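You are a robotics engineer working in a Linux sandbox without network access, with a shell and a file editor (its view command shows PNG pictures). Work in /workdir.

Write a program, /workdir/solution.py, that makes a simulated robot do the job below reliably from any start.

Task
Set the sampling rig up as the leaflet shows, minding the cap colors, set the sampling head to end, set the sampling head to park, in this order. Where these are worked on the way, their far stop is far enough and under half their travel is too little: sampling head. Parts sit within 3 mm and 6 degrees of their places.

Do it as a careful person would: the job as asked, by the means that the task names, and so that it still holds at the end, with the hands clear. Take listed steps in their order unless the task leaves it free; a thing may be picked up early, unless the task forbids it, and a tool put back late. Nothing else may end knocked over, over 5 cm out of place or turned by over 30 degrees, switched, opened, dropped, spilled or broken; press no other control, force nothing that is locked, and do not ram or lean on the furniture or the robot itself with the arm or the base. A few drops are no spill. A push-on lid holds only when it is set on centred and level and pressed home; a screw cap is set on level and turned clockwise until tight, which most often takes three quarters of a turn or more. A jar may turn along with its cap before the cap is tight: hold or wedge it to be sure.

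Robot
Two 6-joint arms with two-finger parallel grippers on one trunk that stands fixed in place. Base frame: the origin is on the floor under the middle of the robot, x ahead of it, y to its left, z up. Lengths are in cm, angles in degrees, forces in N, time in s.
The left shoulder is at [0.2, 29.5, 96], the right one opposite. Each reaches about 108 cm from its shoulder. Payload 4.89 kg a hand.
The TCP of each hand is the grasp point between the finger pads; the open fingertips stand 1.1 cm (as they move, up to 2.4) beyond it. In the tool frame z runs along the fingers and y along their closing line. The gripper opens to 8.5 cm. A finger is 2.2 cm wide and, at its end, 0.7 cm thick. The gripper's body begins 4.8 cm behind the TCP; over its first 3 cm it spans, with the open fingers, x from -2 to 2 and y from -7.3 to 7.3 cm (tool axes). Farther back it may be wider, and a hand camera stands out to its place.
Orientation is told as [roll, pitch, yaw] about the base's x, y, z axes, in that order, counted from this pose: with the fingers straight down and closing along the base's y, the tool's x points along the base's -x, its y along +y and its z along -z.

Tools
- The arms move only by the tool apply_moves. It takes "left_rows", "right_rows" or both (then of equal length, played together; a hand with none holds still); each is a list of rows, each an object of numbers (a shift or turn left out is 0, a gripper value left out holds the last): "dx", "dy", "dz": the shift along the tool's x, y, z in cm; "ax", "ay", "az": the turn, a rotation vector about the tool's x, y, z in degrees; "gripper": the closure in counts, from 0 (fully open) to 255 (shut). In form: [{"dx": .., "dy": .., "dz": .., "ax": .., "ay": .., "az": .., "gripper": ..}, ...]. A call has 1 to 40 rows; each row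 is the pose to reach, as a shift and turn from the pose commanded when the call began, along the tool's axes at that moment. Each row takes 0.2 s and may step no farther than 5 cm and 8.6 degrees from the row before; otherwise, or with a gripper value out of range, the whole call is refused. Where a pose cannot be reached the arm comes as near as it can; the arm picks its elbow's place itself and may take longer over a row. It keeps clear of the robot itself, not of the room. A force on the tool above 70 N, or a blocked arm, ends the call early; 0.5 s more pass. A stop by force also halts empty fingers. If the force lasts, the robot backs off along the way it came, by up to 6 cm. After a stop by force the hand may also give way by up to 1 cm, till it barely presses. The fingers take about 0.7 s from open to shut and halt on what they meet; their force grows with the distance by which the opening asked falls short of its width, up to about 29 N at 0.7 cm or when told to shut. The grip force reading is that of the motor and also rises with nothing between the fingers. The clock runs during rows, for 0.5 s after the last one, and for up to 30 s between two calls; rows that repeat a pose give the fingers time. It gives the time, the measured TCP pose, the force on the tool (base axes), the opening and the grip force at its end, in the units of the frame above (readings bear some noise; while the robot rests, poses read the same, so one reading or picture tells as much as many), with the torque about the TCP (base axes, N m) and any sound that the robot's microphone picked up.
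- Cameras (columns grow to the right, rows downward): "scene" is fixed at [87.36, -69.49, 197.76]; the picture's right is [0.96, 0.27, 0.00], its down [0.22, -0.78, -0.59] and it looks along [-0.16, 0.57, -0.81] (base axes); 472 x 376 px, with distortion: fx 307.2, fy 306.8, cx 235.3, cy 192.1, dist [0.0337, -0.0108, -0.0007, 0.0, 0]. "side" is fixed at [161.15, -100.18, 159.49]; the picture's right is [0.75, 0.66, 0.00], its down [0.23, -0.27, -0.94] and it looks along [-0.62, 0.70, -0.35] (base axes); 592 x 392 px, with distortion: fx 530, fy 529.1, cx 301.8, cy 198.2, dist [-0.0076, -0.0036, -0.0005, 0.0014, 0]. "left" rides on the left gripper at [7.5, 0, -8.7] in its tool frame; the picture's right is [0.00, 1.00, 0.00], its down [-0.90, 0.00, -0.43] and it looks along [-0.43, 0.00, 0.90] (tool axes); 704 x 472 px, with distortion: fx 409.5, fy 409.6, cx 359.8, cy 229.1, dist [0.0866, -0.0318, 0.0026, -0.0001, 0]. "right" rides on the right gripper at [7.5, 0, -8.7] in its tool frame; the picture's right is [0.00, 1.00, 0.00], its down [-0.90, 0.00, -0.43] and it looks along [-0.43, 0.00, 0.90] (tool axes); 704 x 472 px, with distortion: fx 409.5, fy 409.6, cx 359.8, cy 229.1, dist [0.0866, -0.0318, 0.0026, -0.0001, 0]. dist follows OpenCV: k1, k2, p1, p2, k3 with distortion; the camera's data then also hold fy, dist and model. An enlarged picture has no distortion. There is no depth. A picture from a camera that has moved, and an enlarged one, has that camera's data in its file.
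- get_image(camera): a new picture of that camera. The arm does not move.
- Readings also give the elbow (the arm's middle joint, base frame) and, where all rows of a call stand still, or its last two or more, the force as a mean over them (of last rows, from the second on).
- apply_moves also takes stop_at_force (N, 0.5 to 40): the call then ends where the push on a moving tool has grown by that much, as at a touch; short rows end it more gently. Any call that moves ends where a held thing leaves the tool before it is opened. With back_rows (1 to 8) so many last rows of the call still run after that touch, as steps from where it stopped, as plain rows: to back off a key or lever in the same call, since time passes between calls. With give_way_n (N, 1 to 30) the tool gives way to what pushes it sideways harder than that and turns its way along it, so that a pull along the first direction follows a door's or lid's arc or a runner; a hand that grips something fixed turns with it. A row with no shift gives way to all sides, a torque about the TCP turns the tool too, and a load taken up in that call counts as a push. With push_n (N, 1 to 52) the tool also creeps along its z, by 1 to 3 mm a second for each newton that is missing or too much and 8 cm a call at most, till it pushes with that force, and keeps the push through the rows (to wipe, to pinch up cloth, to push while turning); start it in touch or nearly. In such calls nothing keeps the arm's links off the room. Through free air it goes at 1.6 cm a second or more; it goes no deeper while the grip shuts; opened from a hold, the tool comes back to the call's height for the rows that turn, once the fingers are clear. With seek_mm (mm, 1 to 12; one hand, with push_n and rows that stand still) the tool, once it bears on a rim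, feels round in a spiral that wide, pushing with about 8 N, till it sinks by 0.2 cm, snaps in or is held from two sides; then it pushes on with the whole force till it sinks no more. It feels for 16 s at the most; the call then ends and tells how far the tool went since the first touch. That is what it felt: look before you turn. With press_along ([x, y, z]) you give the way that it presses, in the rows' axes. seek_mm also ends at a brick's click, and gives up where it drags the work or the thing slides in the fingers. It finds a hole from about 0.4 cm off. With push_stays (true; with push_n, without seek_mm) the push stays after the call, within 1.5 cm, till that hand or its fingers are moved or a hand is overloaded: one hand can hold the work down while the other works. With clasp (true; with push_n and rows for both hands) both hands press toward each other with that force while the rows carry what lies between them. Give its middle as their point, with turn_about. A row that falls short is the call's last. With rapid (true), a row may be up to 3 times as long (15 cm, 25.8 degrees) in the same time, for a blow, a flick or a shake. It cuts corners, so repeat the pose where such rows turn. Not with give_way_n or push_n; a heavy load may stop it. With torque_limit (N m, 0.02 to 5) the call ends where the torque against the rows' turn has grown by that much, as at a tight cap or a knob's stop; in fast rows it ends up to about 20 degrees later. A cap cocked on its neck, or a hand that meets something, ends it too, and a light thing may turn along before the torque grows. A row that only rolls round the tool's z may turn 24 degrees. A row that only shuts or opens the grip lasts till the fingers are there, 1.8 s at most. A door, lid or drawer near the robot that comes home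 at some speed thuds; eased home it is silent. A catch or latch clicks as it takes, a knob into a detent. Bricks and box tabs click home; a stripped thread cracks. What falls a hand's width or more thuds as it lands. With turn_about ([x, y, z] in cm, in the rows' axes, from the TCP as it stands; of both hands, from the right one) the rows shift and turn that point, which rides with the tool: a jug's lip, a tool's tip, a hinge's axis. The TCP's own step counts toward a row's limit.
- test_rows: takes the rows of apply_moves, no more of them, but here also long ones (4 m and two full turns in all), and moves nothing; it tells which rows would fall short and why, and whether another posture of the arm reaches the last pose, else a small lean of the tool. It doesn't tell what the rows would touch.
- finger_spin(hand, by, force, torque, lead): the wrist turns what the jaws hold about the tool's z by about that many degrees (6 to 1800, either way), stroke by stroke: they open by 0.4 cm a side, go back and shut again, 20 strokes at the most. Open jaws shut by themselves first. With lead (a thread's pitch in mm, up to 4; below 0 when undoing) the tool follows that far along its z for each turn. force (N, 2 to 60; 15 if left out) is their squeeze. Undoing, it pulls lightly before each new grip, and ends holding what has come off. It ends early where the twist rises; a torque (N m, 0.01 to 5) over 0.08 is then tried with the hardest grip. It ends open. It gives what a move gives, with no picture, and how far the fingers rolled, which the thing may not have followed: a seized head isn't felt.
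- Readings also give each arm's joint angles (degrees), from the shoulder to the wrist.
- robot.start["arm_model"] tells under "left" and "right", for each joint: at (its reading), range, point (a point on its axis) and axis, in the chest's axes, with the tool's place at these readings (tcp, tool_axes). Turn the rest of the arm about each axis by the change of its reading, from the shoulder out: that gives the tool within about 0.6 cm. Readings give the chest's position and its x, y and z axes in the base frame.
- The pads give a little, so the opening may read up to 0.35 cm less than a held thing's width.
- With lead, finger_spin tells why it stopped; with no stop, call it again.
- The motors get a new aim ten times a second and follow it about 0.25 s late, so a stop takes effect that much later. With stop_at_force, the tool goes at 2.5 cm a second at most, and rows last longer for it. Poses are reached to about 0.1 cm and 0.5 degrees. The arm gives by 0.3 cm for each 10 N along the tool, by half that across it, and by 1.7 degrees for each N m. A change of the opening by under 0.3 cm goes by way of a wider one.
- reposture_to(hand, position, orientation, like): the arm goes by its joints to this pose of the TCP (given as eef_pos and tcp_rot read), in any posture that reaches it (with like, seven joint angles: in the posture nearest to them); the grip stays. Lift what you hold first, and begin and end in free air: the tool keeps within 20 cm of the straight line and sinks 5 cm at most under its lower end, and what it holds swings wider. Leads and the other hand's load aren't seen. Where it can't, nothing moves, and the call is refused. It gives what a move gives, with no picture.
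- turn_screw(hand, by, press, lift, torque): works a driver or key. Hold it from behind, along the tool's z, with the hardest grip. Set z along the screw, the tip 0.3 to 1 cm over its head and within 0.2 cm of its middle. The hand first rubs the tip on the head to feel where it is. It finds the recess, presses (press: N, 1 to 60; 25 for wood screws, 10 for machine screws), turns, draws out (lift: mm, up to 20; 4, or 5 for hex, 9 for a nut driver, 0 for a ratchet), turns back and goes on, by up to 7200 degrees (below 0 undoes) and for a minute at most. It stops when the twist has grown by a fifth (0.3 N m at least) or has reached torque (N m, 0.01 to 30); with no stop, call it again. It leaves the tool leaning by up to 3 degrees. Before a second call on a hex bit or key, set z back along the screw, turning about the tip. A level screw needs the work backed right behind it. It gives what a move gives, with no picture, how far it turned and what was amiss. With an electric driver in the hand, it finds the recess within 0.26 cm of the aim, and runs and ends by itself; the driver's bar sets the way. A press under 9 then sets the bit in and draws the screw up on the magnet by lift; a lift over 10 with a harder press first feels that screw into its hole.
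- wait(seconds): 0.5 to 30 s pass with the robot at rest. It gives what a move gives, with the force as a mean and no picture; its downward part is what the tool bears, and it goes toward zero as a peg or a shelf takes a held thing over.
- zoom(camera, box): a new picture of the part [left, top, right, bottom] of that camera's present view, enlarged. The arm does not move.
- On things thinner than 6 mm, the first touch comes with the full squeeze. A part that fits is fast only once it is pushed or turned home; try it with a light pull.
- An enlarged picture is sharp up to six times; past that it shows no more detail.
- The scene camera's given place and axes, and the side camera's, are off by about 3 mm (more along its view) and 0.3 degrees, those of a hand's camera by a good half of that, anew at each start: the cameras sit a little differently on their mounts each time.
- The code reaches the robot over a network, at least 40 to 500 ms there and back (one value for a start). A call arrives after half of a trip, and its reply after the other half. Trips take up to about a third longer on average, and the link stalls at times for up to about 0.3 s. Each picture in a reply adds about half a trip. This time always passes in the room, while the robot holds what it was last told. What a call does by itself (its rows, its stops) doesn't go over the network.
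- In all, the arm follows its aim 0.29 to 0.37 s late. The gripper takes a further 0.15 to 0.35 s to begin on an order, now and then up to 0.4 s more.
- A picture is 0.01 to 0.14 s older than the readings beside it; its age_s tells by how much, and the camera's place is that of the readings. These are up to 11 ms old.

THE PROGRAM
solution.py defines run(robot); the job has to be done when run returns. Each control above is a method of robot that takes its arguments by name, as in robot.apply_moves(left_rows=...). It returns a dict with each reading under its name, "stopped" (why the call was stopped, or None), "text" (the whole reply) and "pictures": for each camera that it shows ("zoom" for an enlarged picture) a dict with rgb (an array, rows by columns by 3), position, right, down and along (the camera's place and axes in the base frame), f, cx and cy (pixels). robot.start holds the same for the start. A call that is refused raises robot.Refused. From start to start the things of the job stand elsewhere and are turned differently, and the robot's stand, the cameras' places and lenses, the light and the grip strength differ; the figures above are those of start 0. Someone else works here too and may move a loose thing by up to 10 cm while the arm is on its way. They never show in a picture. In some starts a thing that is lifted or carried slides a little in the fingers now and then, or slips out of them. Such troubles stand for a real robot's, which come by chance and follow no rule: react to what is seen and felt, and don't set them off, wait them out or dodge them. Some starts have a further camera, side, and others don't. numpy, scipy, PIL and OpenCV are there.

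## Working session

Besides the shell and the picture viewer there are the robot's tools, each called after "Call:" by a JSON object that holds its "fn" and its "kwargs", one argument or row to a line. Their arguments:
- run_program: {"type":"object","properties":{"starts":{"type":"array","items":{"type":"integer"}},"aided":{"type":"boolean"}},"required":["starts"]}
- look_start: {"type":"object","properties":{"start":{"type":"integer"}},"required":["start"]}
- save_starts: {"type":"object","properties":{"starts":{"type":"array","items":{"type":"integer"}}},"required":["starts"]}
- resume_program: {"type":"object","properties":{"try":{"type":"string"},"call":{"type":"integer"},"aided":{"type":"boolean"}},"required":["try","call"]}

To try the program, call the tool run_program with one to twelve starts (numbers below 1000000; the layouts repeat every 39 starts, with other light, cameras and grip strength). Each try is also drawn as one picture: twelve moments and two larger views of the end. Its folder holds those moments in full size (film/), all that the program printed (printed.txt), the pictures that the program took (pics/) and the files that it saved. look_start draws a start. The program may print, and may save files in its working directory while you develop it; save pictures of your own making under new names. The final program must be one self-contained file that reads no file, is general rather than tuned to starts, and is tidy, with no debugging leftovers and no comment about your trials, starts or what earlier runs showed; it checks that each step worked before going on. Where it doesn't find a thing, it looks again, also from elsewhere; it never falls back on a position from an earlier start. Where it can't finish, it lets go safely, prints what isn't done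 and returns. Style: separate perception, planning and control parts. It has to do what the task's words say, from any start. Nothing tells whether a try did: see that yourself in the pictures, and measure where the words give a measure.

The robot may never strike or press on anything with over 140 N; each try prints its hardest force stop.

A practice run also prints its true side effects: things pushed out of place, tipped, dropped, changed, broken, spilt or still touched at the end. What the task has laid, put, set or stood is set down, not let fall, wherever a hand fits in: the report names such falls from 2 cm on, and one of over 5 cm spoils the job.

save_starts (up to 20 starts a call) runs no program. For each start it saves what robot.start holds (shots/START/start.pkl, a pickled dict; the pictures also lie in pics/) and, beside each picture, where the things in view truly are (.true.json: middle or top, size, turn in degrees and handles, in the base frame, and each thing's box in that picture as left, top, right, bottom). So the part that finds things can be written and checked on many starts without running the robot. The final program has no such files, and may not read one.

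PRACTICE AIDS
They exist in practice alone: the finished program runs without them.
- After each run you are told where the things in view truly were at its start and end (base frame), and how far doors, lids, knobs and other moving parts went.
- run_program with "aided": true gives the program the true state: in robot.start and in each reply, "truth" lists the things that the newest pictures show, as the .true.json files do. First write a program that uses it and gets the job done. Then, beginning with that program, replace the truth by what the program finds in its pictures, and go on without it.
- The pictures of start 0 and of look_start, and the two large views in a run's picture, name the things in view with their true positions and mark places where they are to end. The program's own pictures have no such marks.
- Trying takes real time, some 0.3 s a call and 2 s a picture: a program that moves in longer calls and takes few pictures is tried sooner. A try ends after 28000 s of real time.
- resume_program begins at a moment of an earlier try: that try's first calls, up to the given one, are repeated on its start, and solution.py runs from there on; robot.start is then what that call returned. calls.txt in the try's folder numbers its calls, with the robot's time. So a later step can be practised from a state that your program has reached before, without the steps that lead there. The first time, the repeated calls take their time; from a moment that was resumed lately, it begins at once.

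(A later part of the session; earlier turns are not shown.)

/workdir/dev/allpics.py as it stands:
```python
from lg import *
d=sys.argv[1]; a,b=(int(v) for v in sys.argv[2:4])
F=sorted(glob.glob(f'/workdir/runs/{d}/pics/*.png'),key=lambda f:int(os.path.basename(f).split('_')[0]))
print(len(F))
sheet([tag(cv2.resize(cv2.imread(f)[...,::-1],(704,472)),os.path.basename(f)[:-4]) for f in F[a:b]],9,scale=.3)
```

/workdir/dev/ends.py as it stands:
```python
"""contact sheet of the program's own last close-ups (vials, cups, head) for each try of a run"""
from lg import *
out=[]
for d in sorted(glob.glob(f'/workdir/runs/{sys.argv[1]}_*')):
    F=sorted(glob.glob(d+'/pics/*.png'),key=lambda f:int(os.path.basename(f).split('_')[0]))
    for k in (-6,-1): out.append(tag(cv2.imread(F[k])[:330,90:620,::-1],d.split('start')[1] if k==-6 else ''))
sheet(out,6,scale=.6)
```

View /workdir/v/ends034.png

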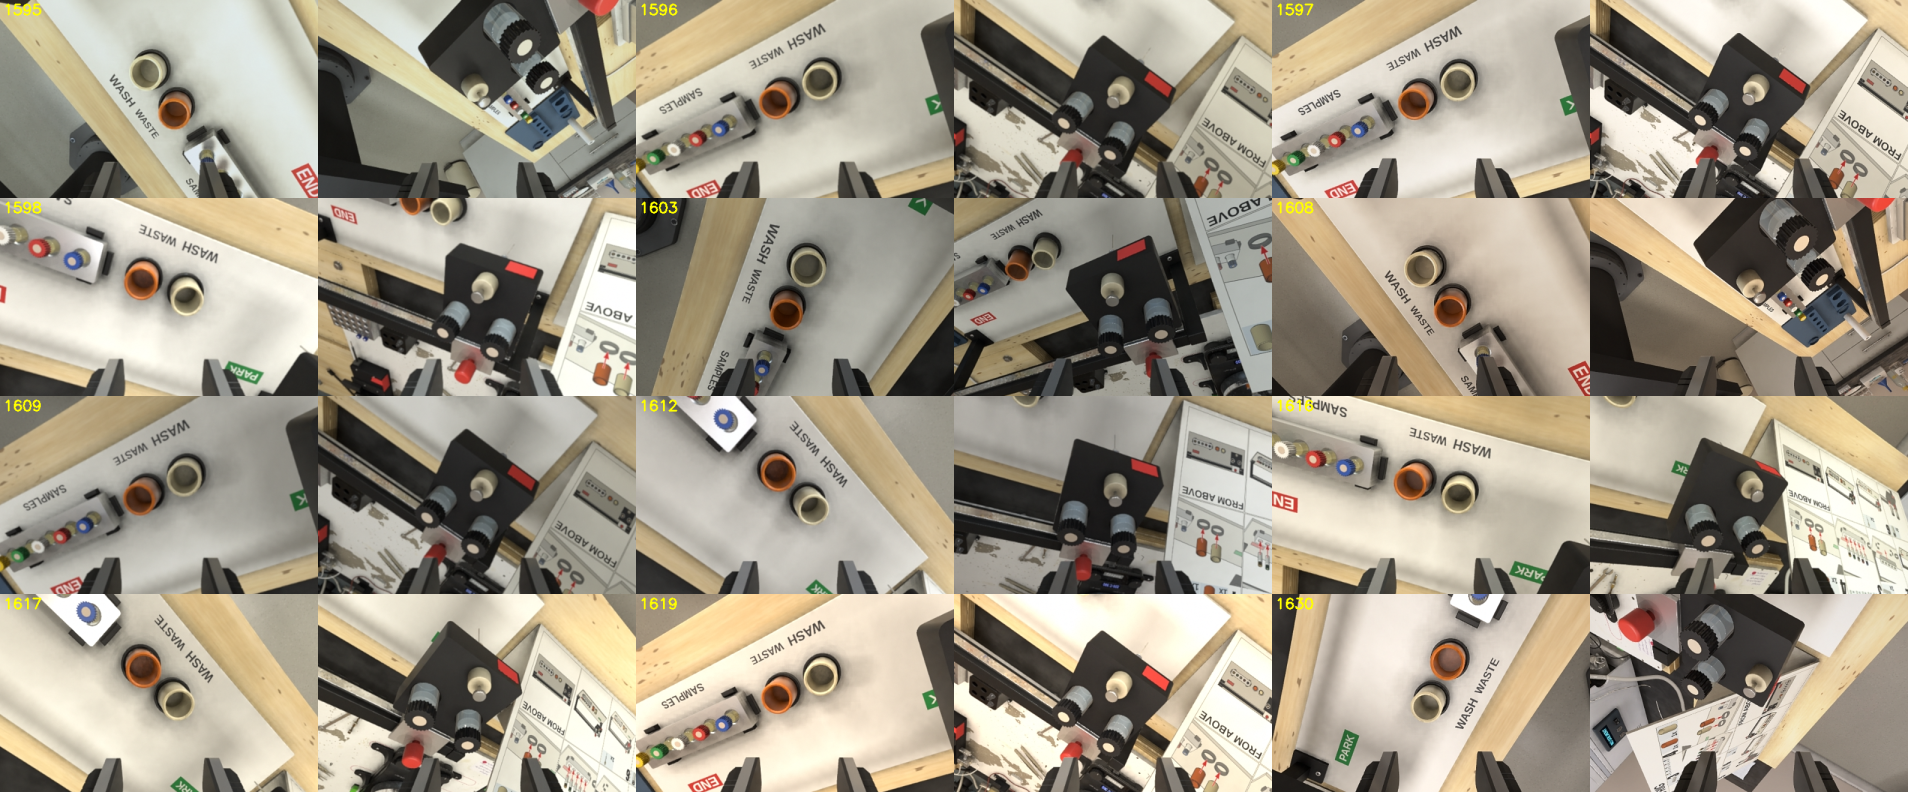

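View /workdir/v/a.png

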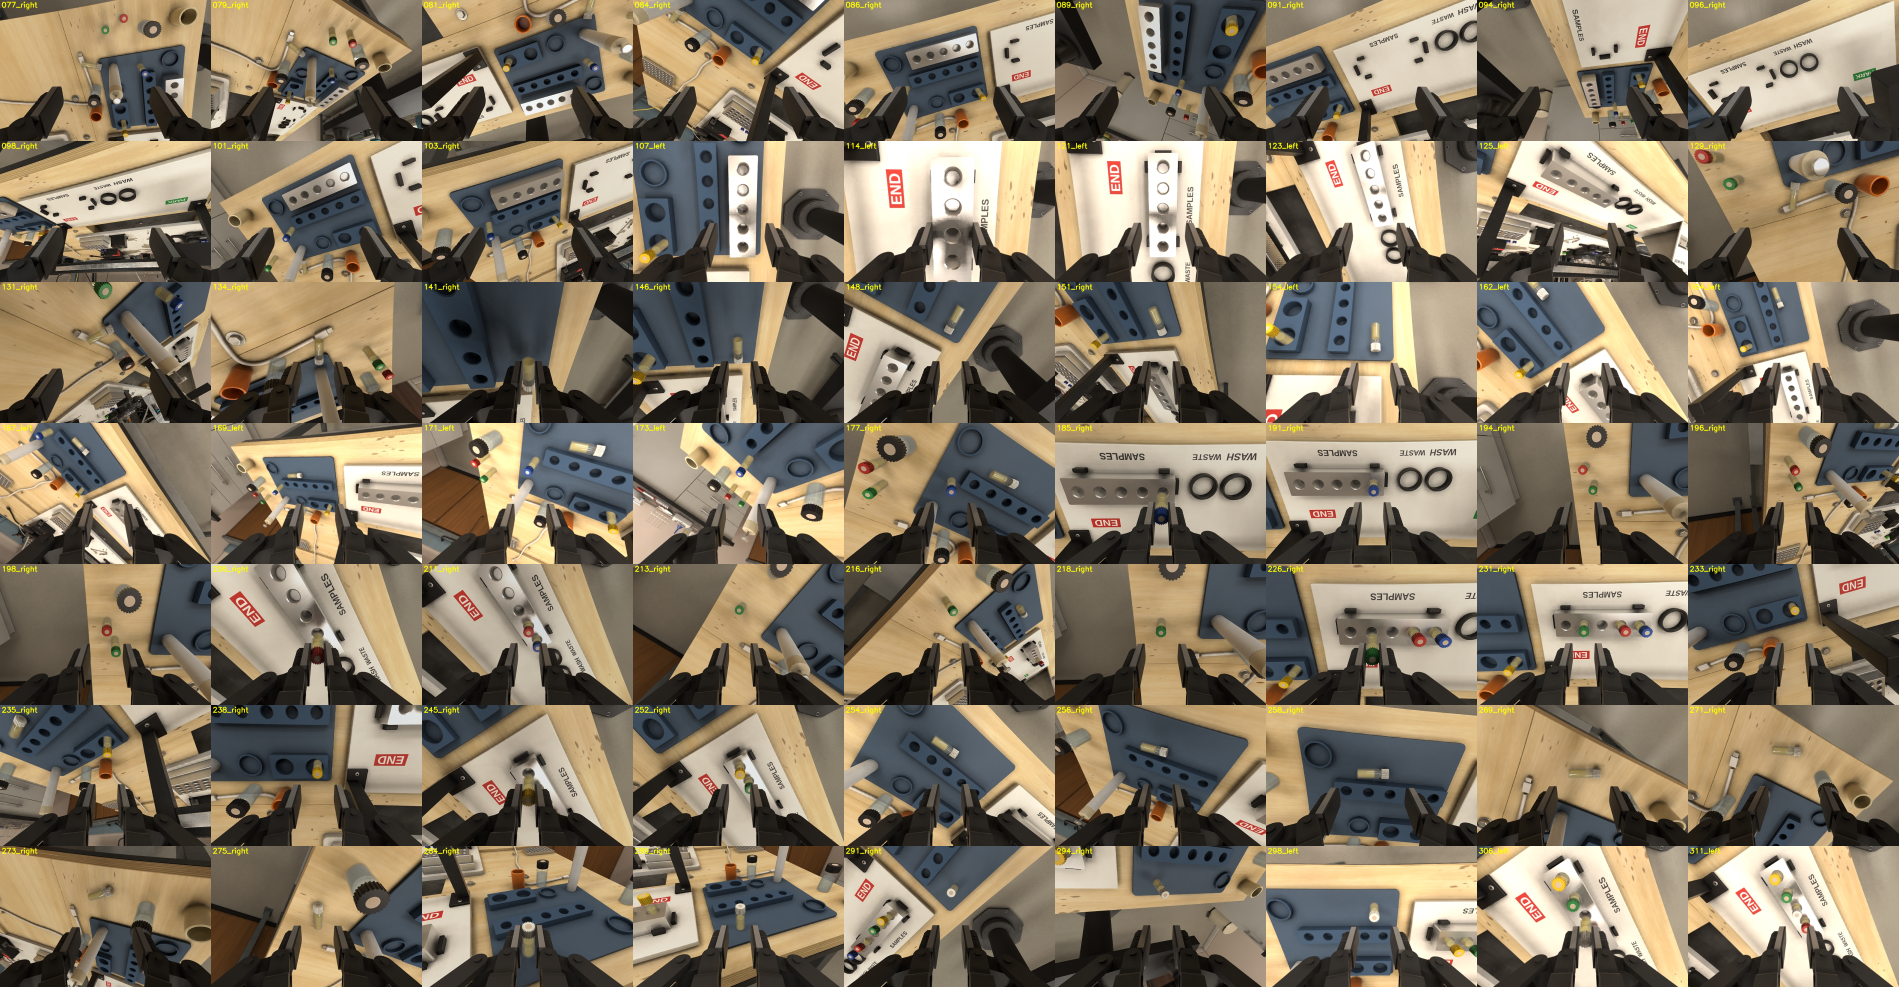

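Call:
{"fn": "run_program", "kwargs": {
  "starts": [1599,1600,1601,1602,1604,1605,1606,1607,1610,1611,1613,1614]
}}

```text
start 1599: the program ran to its end; ended at 870 s after 351 calls; force stops 0; side effects: none; picture: runs/035_start1599/film.png
truly, at the start (base frame, cm): sampling rig stage middle [74.5, 7.5, 99.4], turned -90.0 degrees; five-well block middle [65.7, -26.7, 92.6], turned -90.0 degrees; green-capped screening vial middle [83.6, -49.3, 93.0], turned -48.0 degrees; white-capped screening vial middle [63.8, -45.6, 93.0], turned -13.0 degrees; yellow-capped screening vial middle [75.3, -37.9, 93.6], turned -7.0 degrees; red-capped screening vial middle [74.3, -19.0, 93.6], turned 90.0 degrees; blue-capped screening vial middle [69.1, -39.5, 93.6], turned -23.0 degrees; black-capped rinse vial middle [68.8, -44.4, 93.8], turned 79.0 degrees; black-capped rinse vial middle [76.5, -45.4, 93.8], turned 158.0 degrees; cream wash cup middle [85.4, -32.7, 92.8], turned -136.0 degrees; orange waste cup middle [83.6, -23.7, 93.1], turned 39.0 degrees; sampling syringe middle [79.1, -38.3, 97.8], turned -90.0 degrees; sampling head middle [75.2, 23.7, 106.9], slid to 0.0 (shut 0.0, open 32.4)
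truly, at the end (base frame, cm): sampling rig stage middle [74.5, 7.5, 99.4], turned -90.0 degrees; five-well block middle [70.5, -4.3, 93.4], turned -90.0 degrees; green-capped screening vial middle [70.6, -7.2, 95.0], turned 12.0 degrees; white-capped screening vial middle [70.6, -4.2, 95.0], turned 47.0 degrees; yellow-capped screening vial middle [70.5, -10.0, 95.0], turned -137.0 degrees; red-capped screening vial middle [70.6, -1.3, 95.0], turned 150.0 degrees; blue-capped screening vial middle [70.5, 1.6, 95.0], turned -54.0 degrees; black-capped rinse vial middle [75.7, 20.9, 108.8], turned -31.0 degrees; black-capped rinse vial middle [75.7, 26.5, 108.8], turned 109.0 degrees; cream wash cup middle [70.6, 12.5, 94.2], turned -88.0 degrees; orange waste cup middle [70.5, 7.8, 94.2], turned -74.0 degrees; sampling syringe middle [70.5, 23.7, 104.7], turned -89.0 degrees; sampling head middle [75.2, 23.7, 106.9], slid to -0.0 (shut 0.0, open 32.4)
truly, parts that move: sampling head slides from 0 (shut) to 324 (open) mm: 0 at the start, 0 to 323.7 on the way, -0 at the end; stir knob turns from 0 (shut) to 270 (open) degrees: 0 at the start, 0 to 0 on the way, 0 at the end; hotplate power switch turns from -12 (shut) to 12 (open) degrees: 12 at the start, 12 to 12 on the way, 12 at the end
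Done: the rig is set up, and its head has been at END and is back at PARK.

start 1600: the program ran to its end; ended at 918 s after 342 calls; force stops 0; side effects: none; picture: runs/035_start1600/film.png
truly, at the start (base frame, cm): sampling rig stage middle [64.5, 17.5, 99.4], turned -90.0 degrees; five-well block middle [54.0, -15.6, 92.6], turned -68.0 degrees; green-capped screening vial middle [66.1, -9.1, 93.6], turned 74.0 degrees; white-capped screening vial middle [56.6, -34.0, 93.0], turned -180.0 degrees; yellow-capped screening vial middle [65.1, -16.1, 93.6], turned 149.0 degrees; red-capped screening vial middle [74.8, -25.6, 93.0], turned -19.0 degrees; blue-capped screening vial middle [51.5, 6.0, 93.0], turned 125.0 degrees; black-capped rinse vial middle [75.7, -15.7, 92.1], turned 91.0 degrees; black-capped rinse vial middle [60.9, -35.8, 93.8], turned -177.0 degrees; cream wash cup middle [52.6, -38.8, 92.8], turned -174.0 degrees; orange waste cup middle [72.7, -37.2, 92.8], turned 103.0 degrees; sampling syringe middle [69.1, -28.3, 97.8], turned -90.0 degrees; sampling head middle [65.2, 33.7, 106.9], slid to 0.0 (shut 0.0, open 32.4)
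truly, at the end (base frame, cm): sampling rig stage middle [64.5, 17.5, 99.4], turned -90.0 degrees; five-well block middle [60.5, 5.6, 93.4], turned -90.0 degrees; green-capped screening vial middle [60.5, 2.7, 95.0], turned 135.0 degrees; white-capped screening vial middle [60.5, 5.6, 95.0], turned -120.0 degrees; yellow-capped screening vial middle [60.5, -0.2, 95.0], turned -150.0 degrees; red-capped screening vial middle [60.5, 8.5, 95.0], turned 41.0 degrees; blue-capped screening vial middle [60.6, 11.4, 95.0], turned 124.0 degrees; black-capped rinse vial middle [65.7, 36.4, 108.8], turned 59.0 degrees; black-capped rinse vial middle [65.8, 30.9, 108.8], turned 173.0 degrees; cream wash cup middle [60.5, 22.4, 94.2], turned 116.0 degrees; orange waste cup middle [60.5, 17.6, 94.2], turned 154.0 degrees; sampling syringe middle [60.5, 33.7, 104.7], turned -71.0 degrees; sampling head middle [65.2, 33.7, 106.9], slid to 0.0 (shut 0.0, open 32.4)
truly, parts that move: sampling head slides from 0 (shut) to 324 (open) mm: 0 at the start, 0 to 324 on the way, 0 at the end; stir knob turns from 0 (shut) to 270 (open) degrees: 0 at the start, 0 to 0 on the way, 0 at the end; hotplate power switch turns from -12 (shut) to 12 (open) degrees: 12 at the start, 12 to 12 on the way, 12 at the end
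Done: the rig is set up, and its head has been at END and is back at PARK.

start 1601: the program ran to its end; ended at 859 s after 347 calls; force stops 0; side effects: none; picture: runs/035_start1601/film.png
truly, at the start (base frame, cm): sampling rig stage middle [59.5, 2.5, 99.4], turned -90.0 degrees; five-well block middle [50.7, -31.7, 92.6], turned -90.0 degrees; green-capped screening vial middle [61.2, -50.1, 93.0], turned 173.0 degrees; white-capped screening vial middle [59.5, -53.5, 93.0], turned 79.0 degrees; yellow-capped screening vial middle [70.7, -41.2, 93.0], turned -84.0 degrees; red-capped screening vial middle [58.3, -26.8, 93.6], turned 25.0 degrees; blue-capped screening vial middle [65.5, -51.3, 93.0], turned 50.0 degrees; black-capped rinse vial middle [60.8, -38.8, 94.4], turned 108.0 degrees; black-capped rinse vial middle [70.7, -32.1, 92.1], turned -77.0 degrees; cream wash cup middle [55.1, -45.6, 93.4], turned 115.0 degrees; orange waste cup middle [65.9, -47.7, 92.3], turned -86.0 degrees; sampling syringe middle [64.1, -43.3, 97.8], turned -90.0 degrees; sampling head middle [60.2, 18.7, 106.9], slid to 0.0 (shut 0.0, open 32.4)
truly, at the end (base frame, cm): sampling rig stage middle [59.5, 2.5, 99.4], turned -90.0 degrees; five-well block middle [55.5, -9.3, 93.4], turned 90.0 degrees; green-capped screening vial middle [55.5, -12.2, 95.0], turned -136.0 degrees; white-capped screening vial middle [55.5, -9.3, 95.0], turned 129.0 degrees; yellow-capped screening vial middle [55.6, -15.1, 95.0], turned -74.0 degrees; red-capped screening vial middle [55.5, -6.4, 95.0], turned 86.0 degrees; blue-capped screening vial middle [55.4, -3.5, 95.0], turned 10.0 degrees; black-capped rinse vial middle [60.7, 15.9, 108.8],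 turned -131.0 degrees; black-capped rinse vial middle [60.7, 21.5, 108.8], turned -37.0 degrees; cream wash cup middle [55.5, 7.5, 94.2], turned 164.0 degrees; orange waste cup middle [55.5, 2.6, 94.2], turned 124.0 degrees; sampling syringe middle [55.5, 18.7, 104.7], turned 61.0 degrees; sampling head middle [60.2, 18.7, 106.9], slid to -0.0 (shut 0.0, open 32.4)
truly, parts that move: sampling head slides from 0 (shut) to 324 (open) mm: 0 at the start, 0 to 324 on the way, -0 at the end; stir knob turns from 0 (shut) to 270 (open) degrees: 0 at the start, 0 to 0 on the way, 0 at the end; hotplate power switch turns from -12 (shut) to 12 (open) degrees: 12 at the start, 12 to 12 on the way, 12 at the end
Done: the rig is set up, and its head has been at END and is back at PARK.

start 1602: the program ran to its end; ended at 923 s after 350 calls; force stops 0; side effects: none; picture: runs/035_start1602/film.png
truly, at the start (base frame, cm): sampling rig stage middle [74.5, 7.5, 99.4], turned -90.0 degrees; five-well block middle [65.7, -26.7, 92.6], turned -90.0 degrees; green-capped screening vial middle [84.7, -18.2, 93.0], turned 65.0 degrees; white-capped screening vial middle [72.4, -44.6, 93.0], turned 92.0 degrees; yellow-capped screening vial middle [74.7, -34.0, 93.6], turned 12.0 degrees; red-capped screening vial middle [84.4, -30.0, 93.0], turned 137.0 degrees; blue-capped screening vial middle [74.8, -28.7, 93.6], turned -69.0 degrees; black-capped rinse vial middle [66.0, -48.6, 93.8], turned -1.0 degrees; black-capped rinse vial middle [71.0, -39.2, 94.4], turned -23.0 degrees; cream wash cup middle [84.5, -22.8, 92.8], turned 33.0 degrees; orange waste cup middle [84.7, -35.8, 92.8], turned 113.0 degrees; sampling syringe middle [79.1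, -38.3, 97.8], turned -90.0 degrees; sampling head middle [75.2, 23.7, 106.9], slid to 0.0 (shut 0.0, open 32.4)
truly, at the end (base frame, cm): sampling rig stage middle [74.5, 7.5, 99.4], turned -90.0 degrees; five-well block middle [70.5, -4.3, 93.4], turned -90.0 degrees; green-capped screening vial middle [70.5, -7.3, 95.0], turned -104.0 degrees; white-capped screening vial middle [70.5, -4.3, 95.0], turned 92.0 degrees; yellow-capped screening vial middle [70.5, -10.1, 95.0], turned 71.0 degrees; red-capped screening vial middle [70.5, -1.4, 95.0], turned -165.0 degrees; blue-capped screening vial middle [70.5, 1.4, 95.0], turned -84.0 degrees; black-capped rinse vial middle [75.7, 20.9, 108.8], turned -139.0 degrees; black-capped rinse vial middle [75.7, 26.5, 108.8], turned -13.0 degrees; cream wash cup middle [70.5, 12.5, 94.2], turned 55.0 degrees; orange waste cup middle [70.6, 7.7, 94.2], turned 102.0 degrees; sampling syringe middle [70.5, 23.7, 104.7], turned 40.0 degrees; sampling head middle [75.2, 23.7, 106.9], slid to 0.0 (shut 0.0, open 32.4)
truly, parts that move: sampling head slides from 0 (shut) to 324 (open) mm: 0 at the start, 0 to 324 on the way, 0 at the end; hotplate power switch turns from -12 (shut) to 12 (open) degrees: 12 at the start, 12 to 12 on the way, 12 at the end; stir knob turns from 0 (shut) to 270 (open) degrees: 0 at the start, 0 to 0 on the way, 0 at the end
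Trying again: the right arm was held up on its way (stopped in row 36 (right hand): the held thing left the tool; the commanded pose is now the measured one).
Done: the rig is set up, and its head has been at END and is back at PARK.

start 1604: the program ran to its end; ended at 1080 s after 374 calls; force stops 0; side effects: none; picture: runs/035_start1604/film.png
truly, at the start (base frame, cm): sampling rig stage middle [69.5, 17.5, 99.4], turned -90.0 degrees; five-well block middle [60.7, -16.7, 92.6], turned -90.0 degrees; green-capped screening vial middle [78.5, -36.4, 93.0], turned -34.0 degrees; white-capped screening vial middle [69.0, -19.5, 93.6], turned -166.0 degrees; yellow-capped screening vial middle [77.4, -9.3, 93.6], turned -171.0 degrees; red-capped screening vial middle [67.3, -37.7, 93.0], turned 94.0 degrees; blue-capped screening vial middle [63.4, -26.9, 93.6], turned 73.0 degrees; black-capped rinse vial middle [69.9, -29.4, 94.4], turned -2.0 degrees; black-capped rinse vial middle [62.9, -37.4, 93.8], turned -47.0 degrees; cream wash cup middle [80.4, -16.7, 92.8], turned 112.0 degrees; orange waste cup middle [73.8, -36.7, 92.8], turned 26.0 degrees; sampling syringe middle [74.1, -28.3, 97.8], turned -90.0 degrees; sampling head middle [70.2, 33.7, 106.9], slid to 0.0 (shut 0.0, open 32.4)
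truly, at the end (base frame, cm): sampling rig stage middle [69.5, 17.5, 99.4], turned -90.0 degrees; five-well block middle [65.5, 5.7, 93.4], turned -90.0 degrees; green-capped screening vial middle [65.5, 2.7, 95.0], turned 26.0 degrees; white-capped screening vial middle [65.5, 5.6, 95.0], turned -106.0 degrees; yellow-capped screening vial middle [65.5, -0.1, 95.0], turned -121.0 degrees; red-capped screening vial middle [65.5, 8.6, 95.0], turned 157.0 degrees; blue-capped screening vial middle [65.5, 11.5, 95.0], turned 73.0 degrees; black-capped rinse vial middle [70.7, 36.5, 108.8], turned -22.0 degrees; black-capped rinse vial middle [70.7, 30.9, 108.8], turned -76.0 degrees; cream wash cup middle [65.5, 22.4, 94.2], turned 24.0 degrees; orange waste cup middle [65.5, 17.7, 94.2], turned 137.0 degrees; sampling syringe middle [65.5, 33.7, 104.7], turned 0.0 degrees; sampling head middle [70.2, 33.7, 106.9], slid to -0.0 (shut 0.0, open 32.4)
truly, parts that move: sampling head slides from 0 (shut) to 324 (open) mm: 0 at the start, 0 to 324 on the way, -0 at the end; stir knob turns from 0 (shut) to 270 (open) degrees: 0 at the start, 0 to 0 on the way, 0 at the end; hotplate power switch turns from -12 (shut) to 12 (open) degrees: 12 at the start, 12 to 12 on the way, 12 at the end
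Done: the rig is set up, and its head has been at END and is back at PARK.

start 1605: the program ran to its end; ended at 938 s after 345 calls; force stops 0; side effects: none; picture: runs/035_start1605/film.png
truly, at the start (base frame, cm): sampling rig stage middle [74.5, 17.5, 99.4], turned -90.0 degrees; five-well block middle [65.7, -16.7, 92.6], turned -90.0 degrees; green-capped screening vial middle [60.3, -3.5, 93.0], turned -80.0 degrees; white-capped screening vial middle [62.8, -28.7, 93.6], turned 151.0 degrees; yellow-capped screening vial middle [62.4, -38.9, 93.0], turned -24.0 degrees; red-capped screening vial middle [84.7, -24.5, 93.0], turned 166.0 degrees; blue-capped screening vial middle [73.1, -35.5, 93.0], turned 28.0 degrees; black-capped rinse vial middle [85.6, -15.4, 93.8], turned 138.0 degrees; black-capped rinse vial middle [75.0, -19.7, 94.4], turned -132.0 degrees; cream wash cup middle [70.4, -28.0, 93.4], turned -113.0 degrees; orange waste cup middle [85.5, -35.1, 93.0], turned 113.0 degrees; sampling syringe middle [79.1, -28.3, 97.8], turned -90.0 degrees; sampling head middle [75.2, 33.7, 106.9], slid to 0.0 (shut 0.0, open 32.4)
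truly, at the end (base frame, cm): sampling rig stage middle [74.5, 17.5, 99.4], turned -90.0 degrees; five-well block middle [70.5, 5.6, 93.4], turned -90.0 degrees; green-capped screening vial middle [70.5, 2.8, 95.0], turned -20.0 degrees; white-capped screening vial middle [70.5, 5.7, 95.0], turned -149.0 degrees; yellow-capped screening vial middle [70.6, -0.2, 95.0], turned 36.0 degrees; red-capped screening vial middle [70.5, 8.6, 95.0], turned -133.0 degrees; blue-capped screening vial middle [70.5, 11.5, 95.0], turned -129.0 degrees; black-capped rinse vial middle [75.7, 36.5, 108.8], turned 109.0 degrees; black-capped rinse vial middle [75.7, 30.8, 108.8], turned -172.0 degrees; cream wash cup middle [70.5, 22.5, 94.2], turned -143.0 degrees; orange waste cup middle [70.6, 17.7, 94.2], turned -69.0 degrees; sampling syringe middle [70.5, 33.7, 104.7], turned -130.0 degrees; sampling head middle [75.2, 33.7, 106.9], slid to 0.0 (shut 0.0, open 32.4)
truly, parts that move: sampling head slides from 0 (shut) to 324 (open) mm: 0 at the start, 0 to 324 on the way, 0 at the end; stir knob turns from 0 (shut) to 270 (open) degrees: 0 at the start, 0 to 0 on the way, 0 at the end; heat knob turns from 0 (shut) to 270 (open) degrees: 0 at the start, 0 to 0 on the way, 0 at the end; hotplate power switch turns from -12 (shut) to 12 (open) degrees: 12 at the start, 12 to 12 on the way, 12 at the end
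Done: the rig is set up, and its head has been at END and is back at PARK.

start 1606: the program ran to its end; ended at 1122 s after 365 calls; force stops 0; side effects: none; picture: runs/035_start1606/film.png
truly, at the start (base frame, cm): sampling rig stage middle [73.0, 12.7, 99.4], turned -90.0 degrees; five-well block middle [65.7, -21.7, 92.6], turned -90.0 degrees; green-capped screening vial middle [69.1, -42.4, 93.0], turned -114.0 degrees; white-capped screening vial middle [83.5, -37.5, 93.0], turned 70.0 degrees; yellow-capped screening vial middle [74.3, -26.0, 93.6], turned -90.0 degrees; red-capped screening vial middle [85.1, -15.1, 91.4], turned 89.0 degrees; blue-capped screening vial middle [71.5, -11.0, 92.6], turned -155.0 degrees; black-capped rinse vial middle [83.9, -23.1, 93.8], turned -2.0 degrees; black-capped rinse vial middle [79.1, -21.1, 94.4], turned -90.0 degrees; cream wash cup middle [81.0, -43.4, 92.8], turned 138.0 degrees; orange waste cup middle [84.4, -30.1, 92.8], turned 26.0 degrees; sampling syringe middle [79.1, -33.3, 97.8], turned -90.0 degrees; sampling head middle [73.7, 28.9, 106.9], slid to 0.0 (shut 0.0, open 32.4)
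truly, at the end (base frame, cm): sampling rig stage middle [73.0, 12.7, 99.4], turned -90.0 degrees; five-well block middle [69.0, 0.9, 93.4], turned 90.0 degrees; green-capped screening vial middle [69.0, -2.0, 95.0], turned -53.0 degrees; white-capped screening vial middle [69.0, 0.9, 95.0], turned 130.0 degrees; yellow-capped screening vial middle [69.1, -4.9, 95.0], turned -31.0 degrees; red-capped screening vial middle [69.0, 3.8, 95.0], turned -22.0 degrees; blue-capped screening vial middle [69.0, 6.7, 95.0], turned 87.0 degrees; black-capped rinse vial middle [74.3, 31.7, 108.8], turned -12.0 degrees; black-capped rinse vial middle [74.2, 26.1, 108.8], turned -120.0 degrees; cream wash cup middle [69.1, 17.6, 94.2], turned 47.0 degrees; orange waste cup middle [69.0, 12.9, 94.2], turned -170.0 degrees; sampling syringe middle [69.0, 28.9, 104.7], turned -121.0 degrees; sampling head middle [73.7, 28.9, 106.9], slid to 0.0 (shut 0.0, open 32.4)
truly, parts that move: sampling head slides from 0 (shut) to 324 (open) mm: 0 at the start, 0 to 324 on the way, 0 at the end; stir knob turns from 0 (shut) to 270 (open) degrees: 0 at the start, 0 to 0 on the way, 0 at the end; hotplate power switch turns from -12 (shut) to 12 (open) degrees: 12 at the start, 12 to 12 on the way, 12 at the end
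Done: the rig is set up, and its head has been at END and is back at PARK.

start 1607: the program ran to its end; ended at 956 s after 368 calls; force stops 0; side effects: none; picture: runs/035_start1607/film.png
truly, at the start (base frame, cm): sampling rig stage middle [69.5, 2.5, 99.4], turned -90.0 degrees; five-well block middle [58.9, -31.0, 92.6], turned -69.0 degrees; green-capped screening vial middle [67.0, -52.8, 93.0], turned 75.0 degrees; white-capped screening vial middle [55.5, -16.0, 93.0], turned -64.0 degrees; yellow-capped screening vial middle [55.2, -11.2, 93.0], turned -163.0 degrees; red-capped screening vial middle [80.2, -42.1, 93.0], turned 89.0 degrees; blue-capped screening vial middle [79.9, -37.9, 91.4], turned -90.0 degrees; black-capped rinse vial middle [69.8, -36.0, 94.4], turned 93.0 degrees; black-capped rinse vial middle [79.8, -53.7, 93.8], turned -29.0 degrees; cream wash cup middle [73.9, -50.9, 92.8], turned -98.0 degrees; orange waste cup middle [66.5, -47.5, 93.1], turned -12.0 degrees; sampling syringe middle [74.1, -43.3, 97.8], turned -90.0 degrees; sampling head middle [70.2, 18.7, 106.9], slid to 0.0 (shut 0.0, open 32.4)
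truly, at the end (base frame, cm): sampling rig stage middle [69.5, 2.5, 99.4], turned -90.0 degrees; five-well block middle [65.5, -9.3, 93.4], turned -90.0 degrees; green-capped screening vial middle [65.5, -12.2, 95.0], turned 136.0 degrees; white-capped screening vial middle [65.4, -9.3, 95.0], turned -3.0 degrees; yellow-capped screening vial middle [65.5, -15.1, 95.0], turned -104.0 degrees; red-capped screening vial middle [65.4, -6.4, 95.0], turned 109.0 degrees; blue-capped screening vial middle [65.5, -3.5, 95.0], turned -52.0 degrees; black-capped rinse vial middle [70.7, 21.5, 108.8], turned -147.0 degrees; black-capped rinse vial middle [70.7, 15.9, 108.8], turned 10.0 degrees; cream wash cup middle [65.5, 7.5, 94.2], turned -88.0 degrees; orange waste cup middle [65.5, 2.6, 94.2], turned 128.0 degrees; sampling syringe middle [65.5, 18.7, 104.7], turned 90.0 degrees; sampling head middle [70.2, 18.7, 106.9], slid to 0.0 (shut 0.0, open 32.4)
truly, parts that move: sampling head slides from 0 (shut) to 324 (open) mm: 0 at the start, 0 to 324 on the way, 0 at the end; stir knob turns from 0 (shut) to 270 (open) degrees: 0 at the start, 0 to 0 on the way, 0 at the end; hotplate power switch turns from -12 (shut) to 12 (open) degrees: 12 at the start, 12 to 12 on the way, 12 at the end
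Done: the rig is set up, and its head has been at END and is back at PARK.

start 1610: the program ran to its end; ended at 893 s after 368 calls; force stops 0; side effects: none; picture: runs/035_start1610/film.png
truly, at the start (base frame, cm): sampling rig stage middle [74.5, 12.5, 99.4], turned -90.0 degrees; five-well block middle [65.7, -21.7, 92.6], turned -90.0 degrees; green-capped screening vial middle [61.5, -31.0, 93.0], turned -106.0 degrees; white-capped screening vial middle [85.2, -40.7, 93.0], turned -5.0 degrees; yellow-capped screening vial middle [74.9, -41.4, 93.0], turned 96.0 degrees; red-capped screening vial middle [79.5, -42.0, 93.0], turned 170.0 degrees; blue-capped screening vial middle [83.8, -31.9, 93.0], turned -86.0 degrees; black-capped rinse vial middle [85.4, -26.4, 93.8], turned -141.0 degrees; black-capped rinse vial middle [62.2, -38.6, 93.8], turned -54.0 degrees; cream wash cup middle [73.0, -32.9, 93.4], turned 23.0 degrees; orange waste cup middle [84.3, -36.0, 93.1], turned -59.0 degrees; sampling syringe middle [79.1, -33.3, 97.8], turned -90.0 degrees; sampling head middle [75.2, 28.7, 106.9], slid to 0.0 (shut 0.0, open 32.4)
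truly, at the end (base frame, cm): sampling rig stage middle [74.5, 12.5, 99.4], turned -90.0 degrees; five-well block middle [70.5, 0.7, 93.4], turned -90.0 degrees; green-capped screening vial middle [70.5, -2.2, 95.0], turned -46.0 degrees; white-capped screening vial middle [70.4, 0.8, 95.0], turned 4.0 degrees; yellow-capped screening vial middle [70.5, -5.1, 95.0], turned 156.0 degrees; red-capped screening vial middle [70.5, 3.6, 95.0], turned -150.0 degrees; blue-capped screening vial middle [70.5, 6.5, 95.0], turned -35.0 degrees; black-capped rinse vial middle [75.7, 31.5, 108.8], turned -121.0 degrees; black-capped rinse vial middle [75.7, 25.9, 108.8], turned -84.0 degrees; cream wash cup middle [70.5, 17.4, 94.2], turned 115.0 degrees; orange waste cup middle [70.5, 12.7, 94.2], turned -178.0 degrees; sampling syringe middle [70.5, 28.7, 104.7], turned 40.0 degrees; sampling head middle [75.2, 28.7, 106.9], slid to 0.0 (shut 0.0, open 32.4)
truly, parts that move: sampling head slides from 0 (shut) to 324 (open) mm: 0 at the start, 0 to 324 on the way, 0 at the end; stir knob turns from 0 (shut) to 270 (open) degrees: 0 at the start, 0 to 0 on the way, 0 at the end; hotplate power switch turns from -12 (shut) to 12 (open) degrees: 12 at the start, 12 to 12 on the way, 12 at the end
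Done: the rig is set up, and its head has been at END and is back at PARK.

start 1611: the program ran to its end; ended at 883 s after 358 calls; force stops 0; side effects: none; picture: runs/035_start1611/film.png
truly, at the start (base frame, cm): sampling rig stage middle [69.5, 17.5, 99.4], turned -90.0 degrees; five-well block middle [60.7, -16.7, 92.6], turned -90.0 degrees; green-capped screening vial middle [56.7, -29.0, 93.0], turned -57.0 degrees; white-capped screening vial middle [80.4, -9.3, 93.0], turned 148.0 degrees; yellow-capped screening vial middle [66.3, -30.0, 93.6], turned -111.0 degrees; red-capped screening vial middle [70.1, -32.1, 93.0], turned -50.0 degrees; blue-capped screening vial middle [80.0, -23.5, 93.0], turned -57.0 degrees; black-capped rinse vial middle [80.0, -18.2, 93.8], turned 56.0 degrees; black-capped rinse vial middle [74.6, -34.9, 93.8], turned -61.0 degrees; cream wash cup middle [67.5, -37.6, 92.8], turned 55.0 degrees; orange waste cup middle [58.7, -35.6, 92.8], turned 25.0 degrees; sampling syringe middle [74.1, -28.3, 97.8], turned -90.0 degrees; sampling head middle [70.2, 33.7, 106.9], slid to 0.0 (shut 0.0, open 32.4)
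truly, at the end (base frame, cm): sampling rig stage middle [69.5, 17.5, 99.4], turned -90.0 degrees; five-well block middle [65.5, 5.7, 93.4], turned -90.0 degrees; green-capped screening vial middle [65.5, 2.8, 95.0], turned 3.0 degrees; white-capped screening vial middle [65.5, 5.6, 95.0], turned -2.0 degrees; yellow-capped screening vial middle [65.5, -0.1, 95.0], turned -51.0 degrees; red-capped screening vial middle [65.5, 8.6, 95.0], turned 9.0 degrees; blue-capped screening vial middle [65.6, 11.5, 95.0], turned -126.0 degrees; black-capped rinse vial middle [70.7, 36.5, 108.8], turned 76.0 degrees; black-capped rinse vial middle [70.7, 30.8, 108.8], turned -11.0 degrees; cream wash cup middle [65.4, 22.5, 94.2], turned 174.0 degrees; orange waste cup middle [65.6, 17.7, 94.2], turned 66.0 degrees; sampling syringe middle [65.5, 33.7, 104.7], turned -41.0 degrees; sampling head middle [70.2, 33.7, 106.9], slid to 0.0 (shut 0.0, open 32.4)
truly, parts that move: sampling head slides from 0 (shut) to 324 (open) mm: 0 at the start, 0 to 324 on the way, 0 at the end; stir knob turns from 0 (shut) to 270 (open) degrees: 0 at the start, 0 to 0 on the way, 0 at the end; hotplate power switch turns from -12 (shut) to 12 (open) degrees: 12 at the start, 12 to 12 on the way, 12 at the end
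Trying again: things are not as they were measured.
Done: the rig is set up, and its head has been at END and is back at PARK.

start 1613: the program ran to its end; ended at 1040 s after 361 calls; force stops 0; side effects: none; picture: runs/035_start1613/film.png
truly, at the start (base frame, cm): sampling rig stage middle [71.0, 2.7, 99.4], turned 93.0 degrees; five-well block middle [60.7, -31.7, 92.6], turned -90.0 degrees; green-capped screening vial middle [60.2, -50.0, 93.0], turned 63.0 degrees; white-capped screening vial middle [57.3, -17.8, 93.0], turned 168.0 degrees; yellow-capped screening vial middle [66.9, -53.5, 93.0], turned -19.0 degrees; red-capped screening vial middle [79.9, -30.1, 93.0], turned -52.0 degrees; blue-capped screening vial middle [68.9, -36.3, 93.6], turned -68.0 degrees; black-capped rinse vial middle [70.1, -30.7, 94.4], turned -115.0 degrees; black-capped rinse vial middle [69.5, -24.3, 94.4], turned -150.0 degrees; cream wash cup middle [79.7, -39.5, 92.8], turned 134.0 degrees; orange waste cup middle [77.0, -51.8, 92.8], turned -107.0 degrees; sampling syringe middle [74.1, -43.3, 97.8], turned -90.0 degrees; sampling head middle [71.2, -13.5, 106.9], slid to 0.0 (shut 0.0, open 32.4)
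truly, at the end (base frame, cm): sampling rig stage middle [71.0, 2.7, 99.4], turned 93.0 degrees; five-well block middle [74.4, 14.7, 93.4], turned -87.0 degrees; green-capped screening vial middle [74.3, 17.6, 95.0], turned -44.0 degrees; white-capped screening vial middle [74.4, 14.8, 95.0], turned -179.0 degrees; yellow-capped screening vial middle [74.2, 20.5, 95.0], turned -36.0 degrees; red-capped screening vial middle [74.6, 11.8, 95.0], turned -9.0 degrees; blue-capped screening vial middle [74.7, 9.0, 95.0], turned -155.0 degrees; black-capped rinse vial middle [70.8, -16.3, 108.8], turned -73.0 degrees; black-capped rinse vial middle [70.5, -10.7, 108.8], turned 62.0 degrees; cream wash cup middle [75.3, -2.1, 94.2], turned 106.0 degrees; orange waste cup middle [75.1, 2.7, 94.2], turned -51.0 degrees; sampling syringe middle [75.9, -13.3, 104.7], turned -38.0 degrees; sampling head middle [71.2, -13.5, 106.9], slid to 0.0 (shut 0.0, open 32.4)
truly, parts that move: sampling head slides from 0 (shut) to 324 (open) mm: 0 at the start, 0 to 324 on the way, 0 at the end; stir knob turns from 0 (shut) to 270 (open) degrees: 0 at the start, 0 to 0 on the way, 0 at the end; hotplate power switch turns from -12 (shut) to 12 (open) degrees: 12 at the start, 12 to 12 on the way, 12 at the end
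Done: the rig is set up, and its head has been at END and is back at PARK.

start 1614: the program ran to its end; ended at 851 s after 354 calls; force stops 0; side effects: none; picture: runs/035_start1614/film.png
truly, at the start (base frame, cm): sampling rig stage middle [74.5, 2.5, 99.4], turned -90.0 degrees; five-well block middle [65.7, -31.7, 92.6], turned -90.0 degrees; green-capped screening vial middle [59.8, -41.9, 93.0], turned -157.0 degrees; white-capped screening vial middle [66.6, -51.2, 93.0], turned -105.0 degrees; yellow-capped screening vial middle [61.8, -7.8, 93.0], turned -81.0 degrees; red-capped screening vial middle [85.5, -28.9, 93.0], turned -150.0 degrees; blue-capped screening vial middle [74.1, -33.5, 93.6], turned 114.0 degrees; black-capped rinse vial middle [72.7, -43.3, 94.4], turned -76.0 degrees; black-capped rinse vial middle [83.9, -44.9, 93.8], turned -12.0 degrees; cream wash cup middle [74.8, -52.4, 92.8], turned -2.0 degrees; orange waste cup middle [80.0, -50.8, 92.8], turned 71.0 degrees; sampling syringe middle [79.1, -43.3, 97.8], turned -90.0 degrees; sampling head middle [75.2, 18.7, 106.9], slid to 0.0 (shut 0.0, open 32.4)
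truly, at the end (base frame, cm): sampling rig stage middle [74.5, 2.5, 99.4], turned -90.0 degrees; five-well block middle [70.5, -9.3, 93.4], turned -90.0 degrees; green-capped screening vial middle [70.5, -12.2, 95.0], turned -96.0 degrees; white-capped screening vial middle [70.5, -9.3, 95.0], turned -45.0 degrees; yellow-capped screening vial middle [70.5, -15.1, 95.0], turned -20.0 degrees; red-capped screening vial middle [70.5, -6.4, 95.0], turned -89.0 degrees; blue-capped screening vial middle [70.5, -3.5, 95.0], turned 114.0 degrees; black-capped rinse vial middle [75.7, 21.5, 108.8], turned -46.0 degrees; black-capped rinse vial middle [75.7, 15.9, 108.8], turned -52.0 degrees; cream wash cup middle [70.5, 7.5, 94.2], turned 38.0 degrees; orange waste cup middle [70.4, 2.7, 94.2], turned 81.0 degrees; sampling syringe middle [70.5, 18.7, 104.7], turned -151.0 degrees; sampling head middle [75.2, 18.7, 106.9], slid to -0.0 (shut 0.0, open 32.4)
truly, parts that move: sampling head slides from 0 (shut) to 324 (open) mm: 0 at the start, 0 to 324 on the way, -0 at the end; stir knob turns from 0 (shut) to 270 (open) degrees: 0 at the start, 0 to 0 on the way, 0 at the end; hotplate power switch turns from -12 (shut) to 12 (open) degrees: 12 at the start, 12 to 12 on the way, 12 at the end
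Done: the rig is set up, and its head has been at END and is back at PARK.
```

```bash
cd /workdir; python3 dev/ends.py 035 | tail -n 3; cp v/a.png v/ends035.png; python3 dev/allpics.py 035_start1602 24 78
```

```text
113
```

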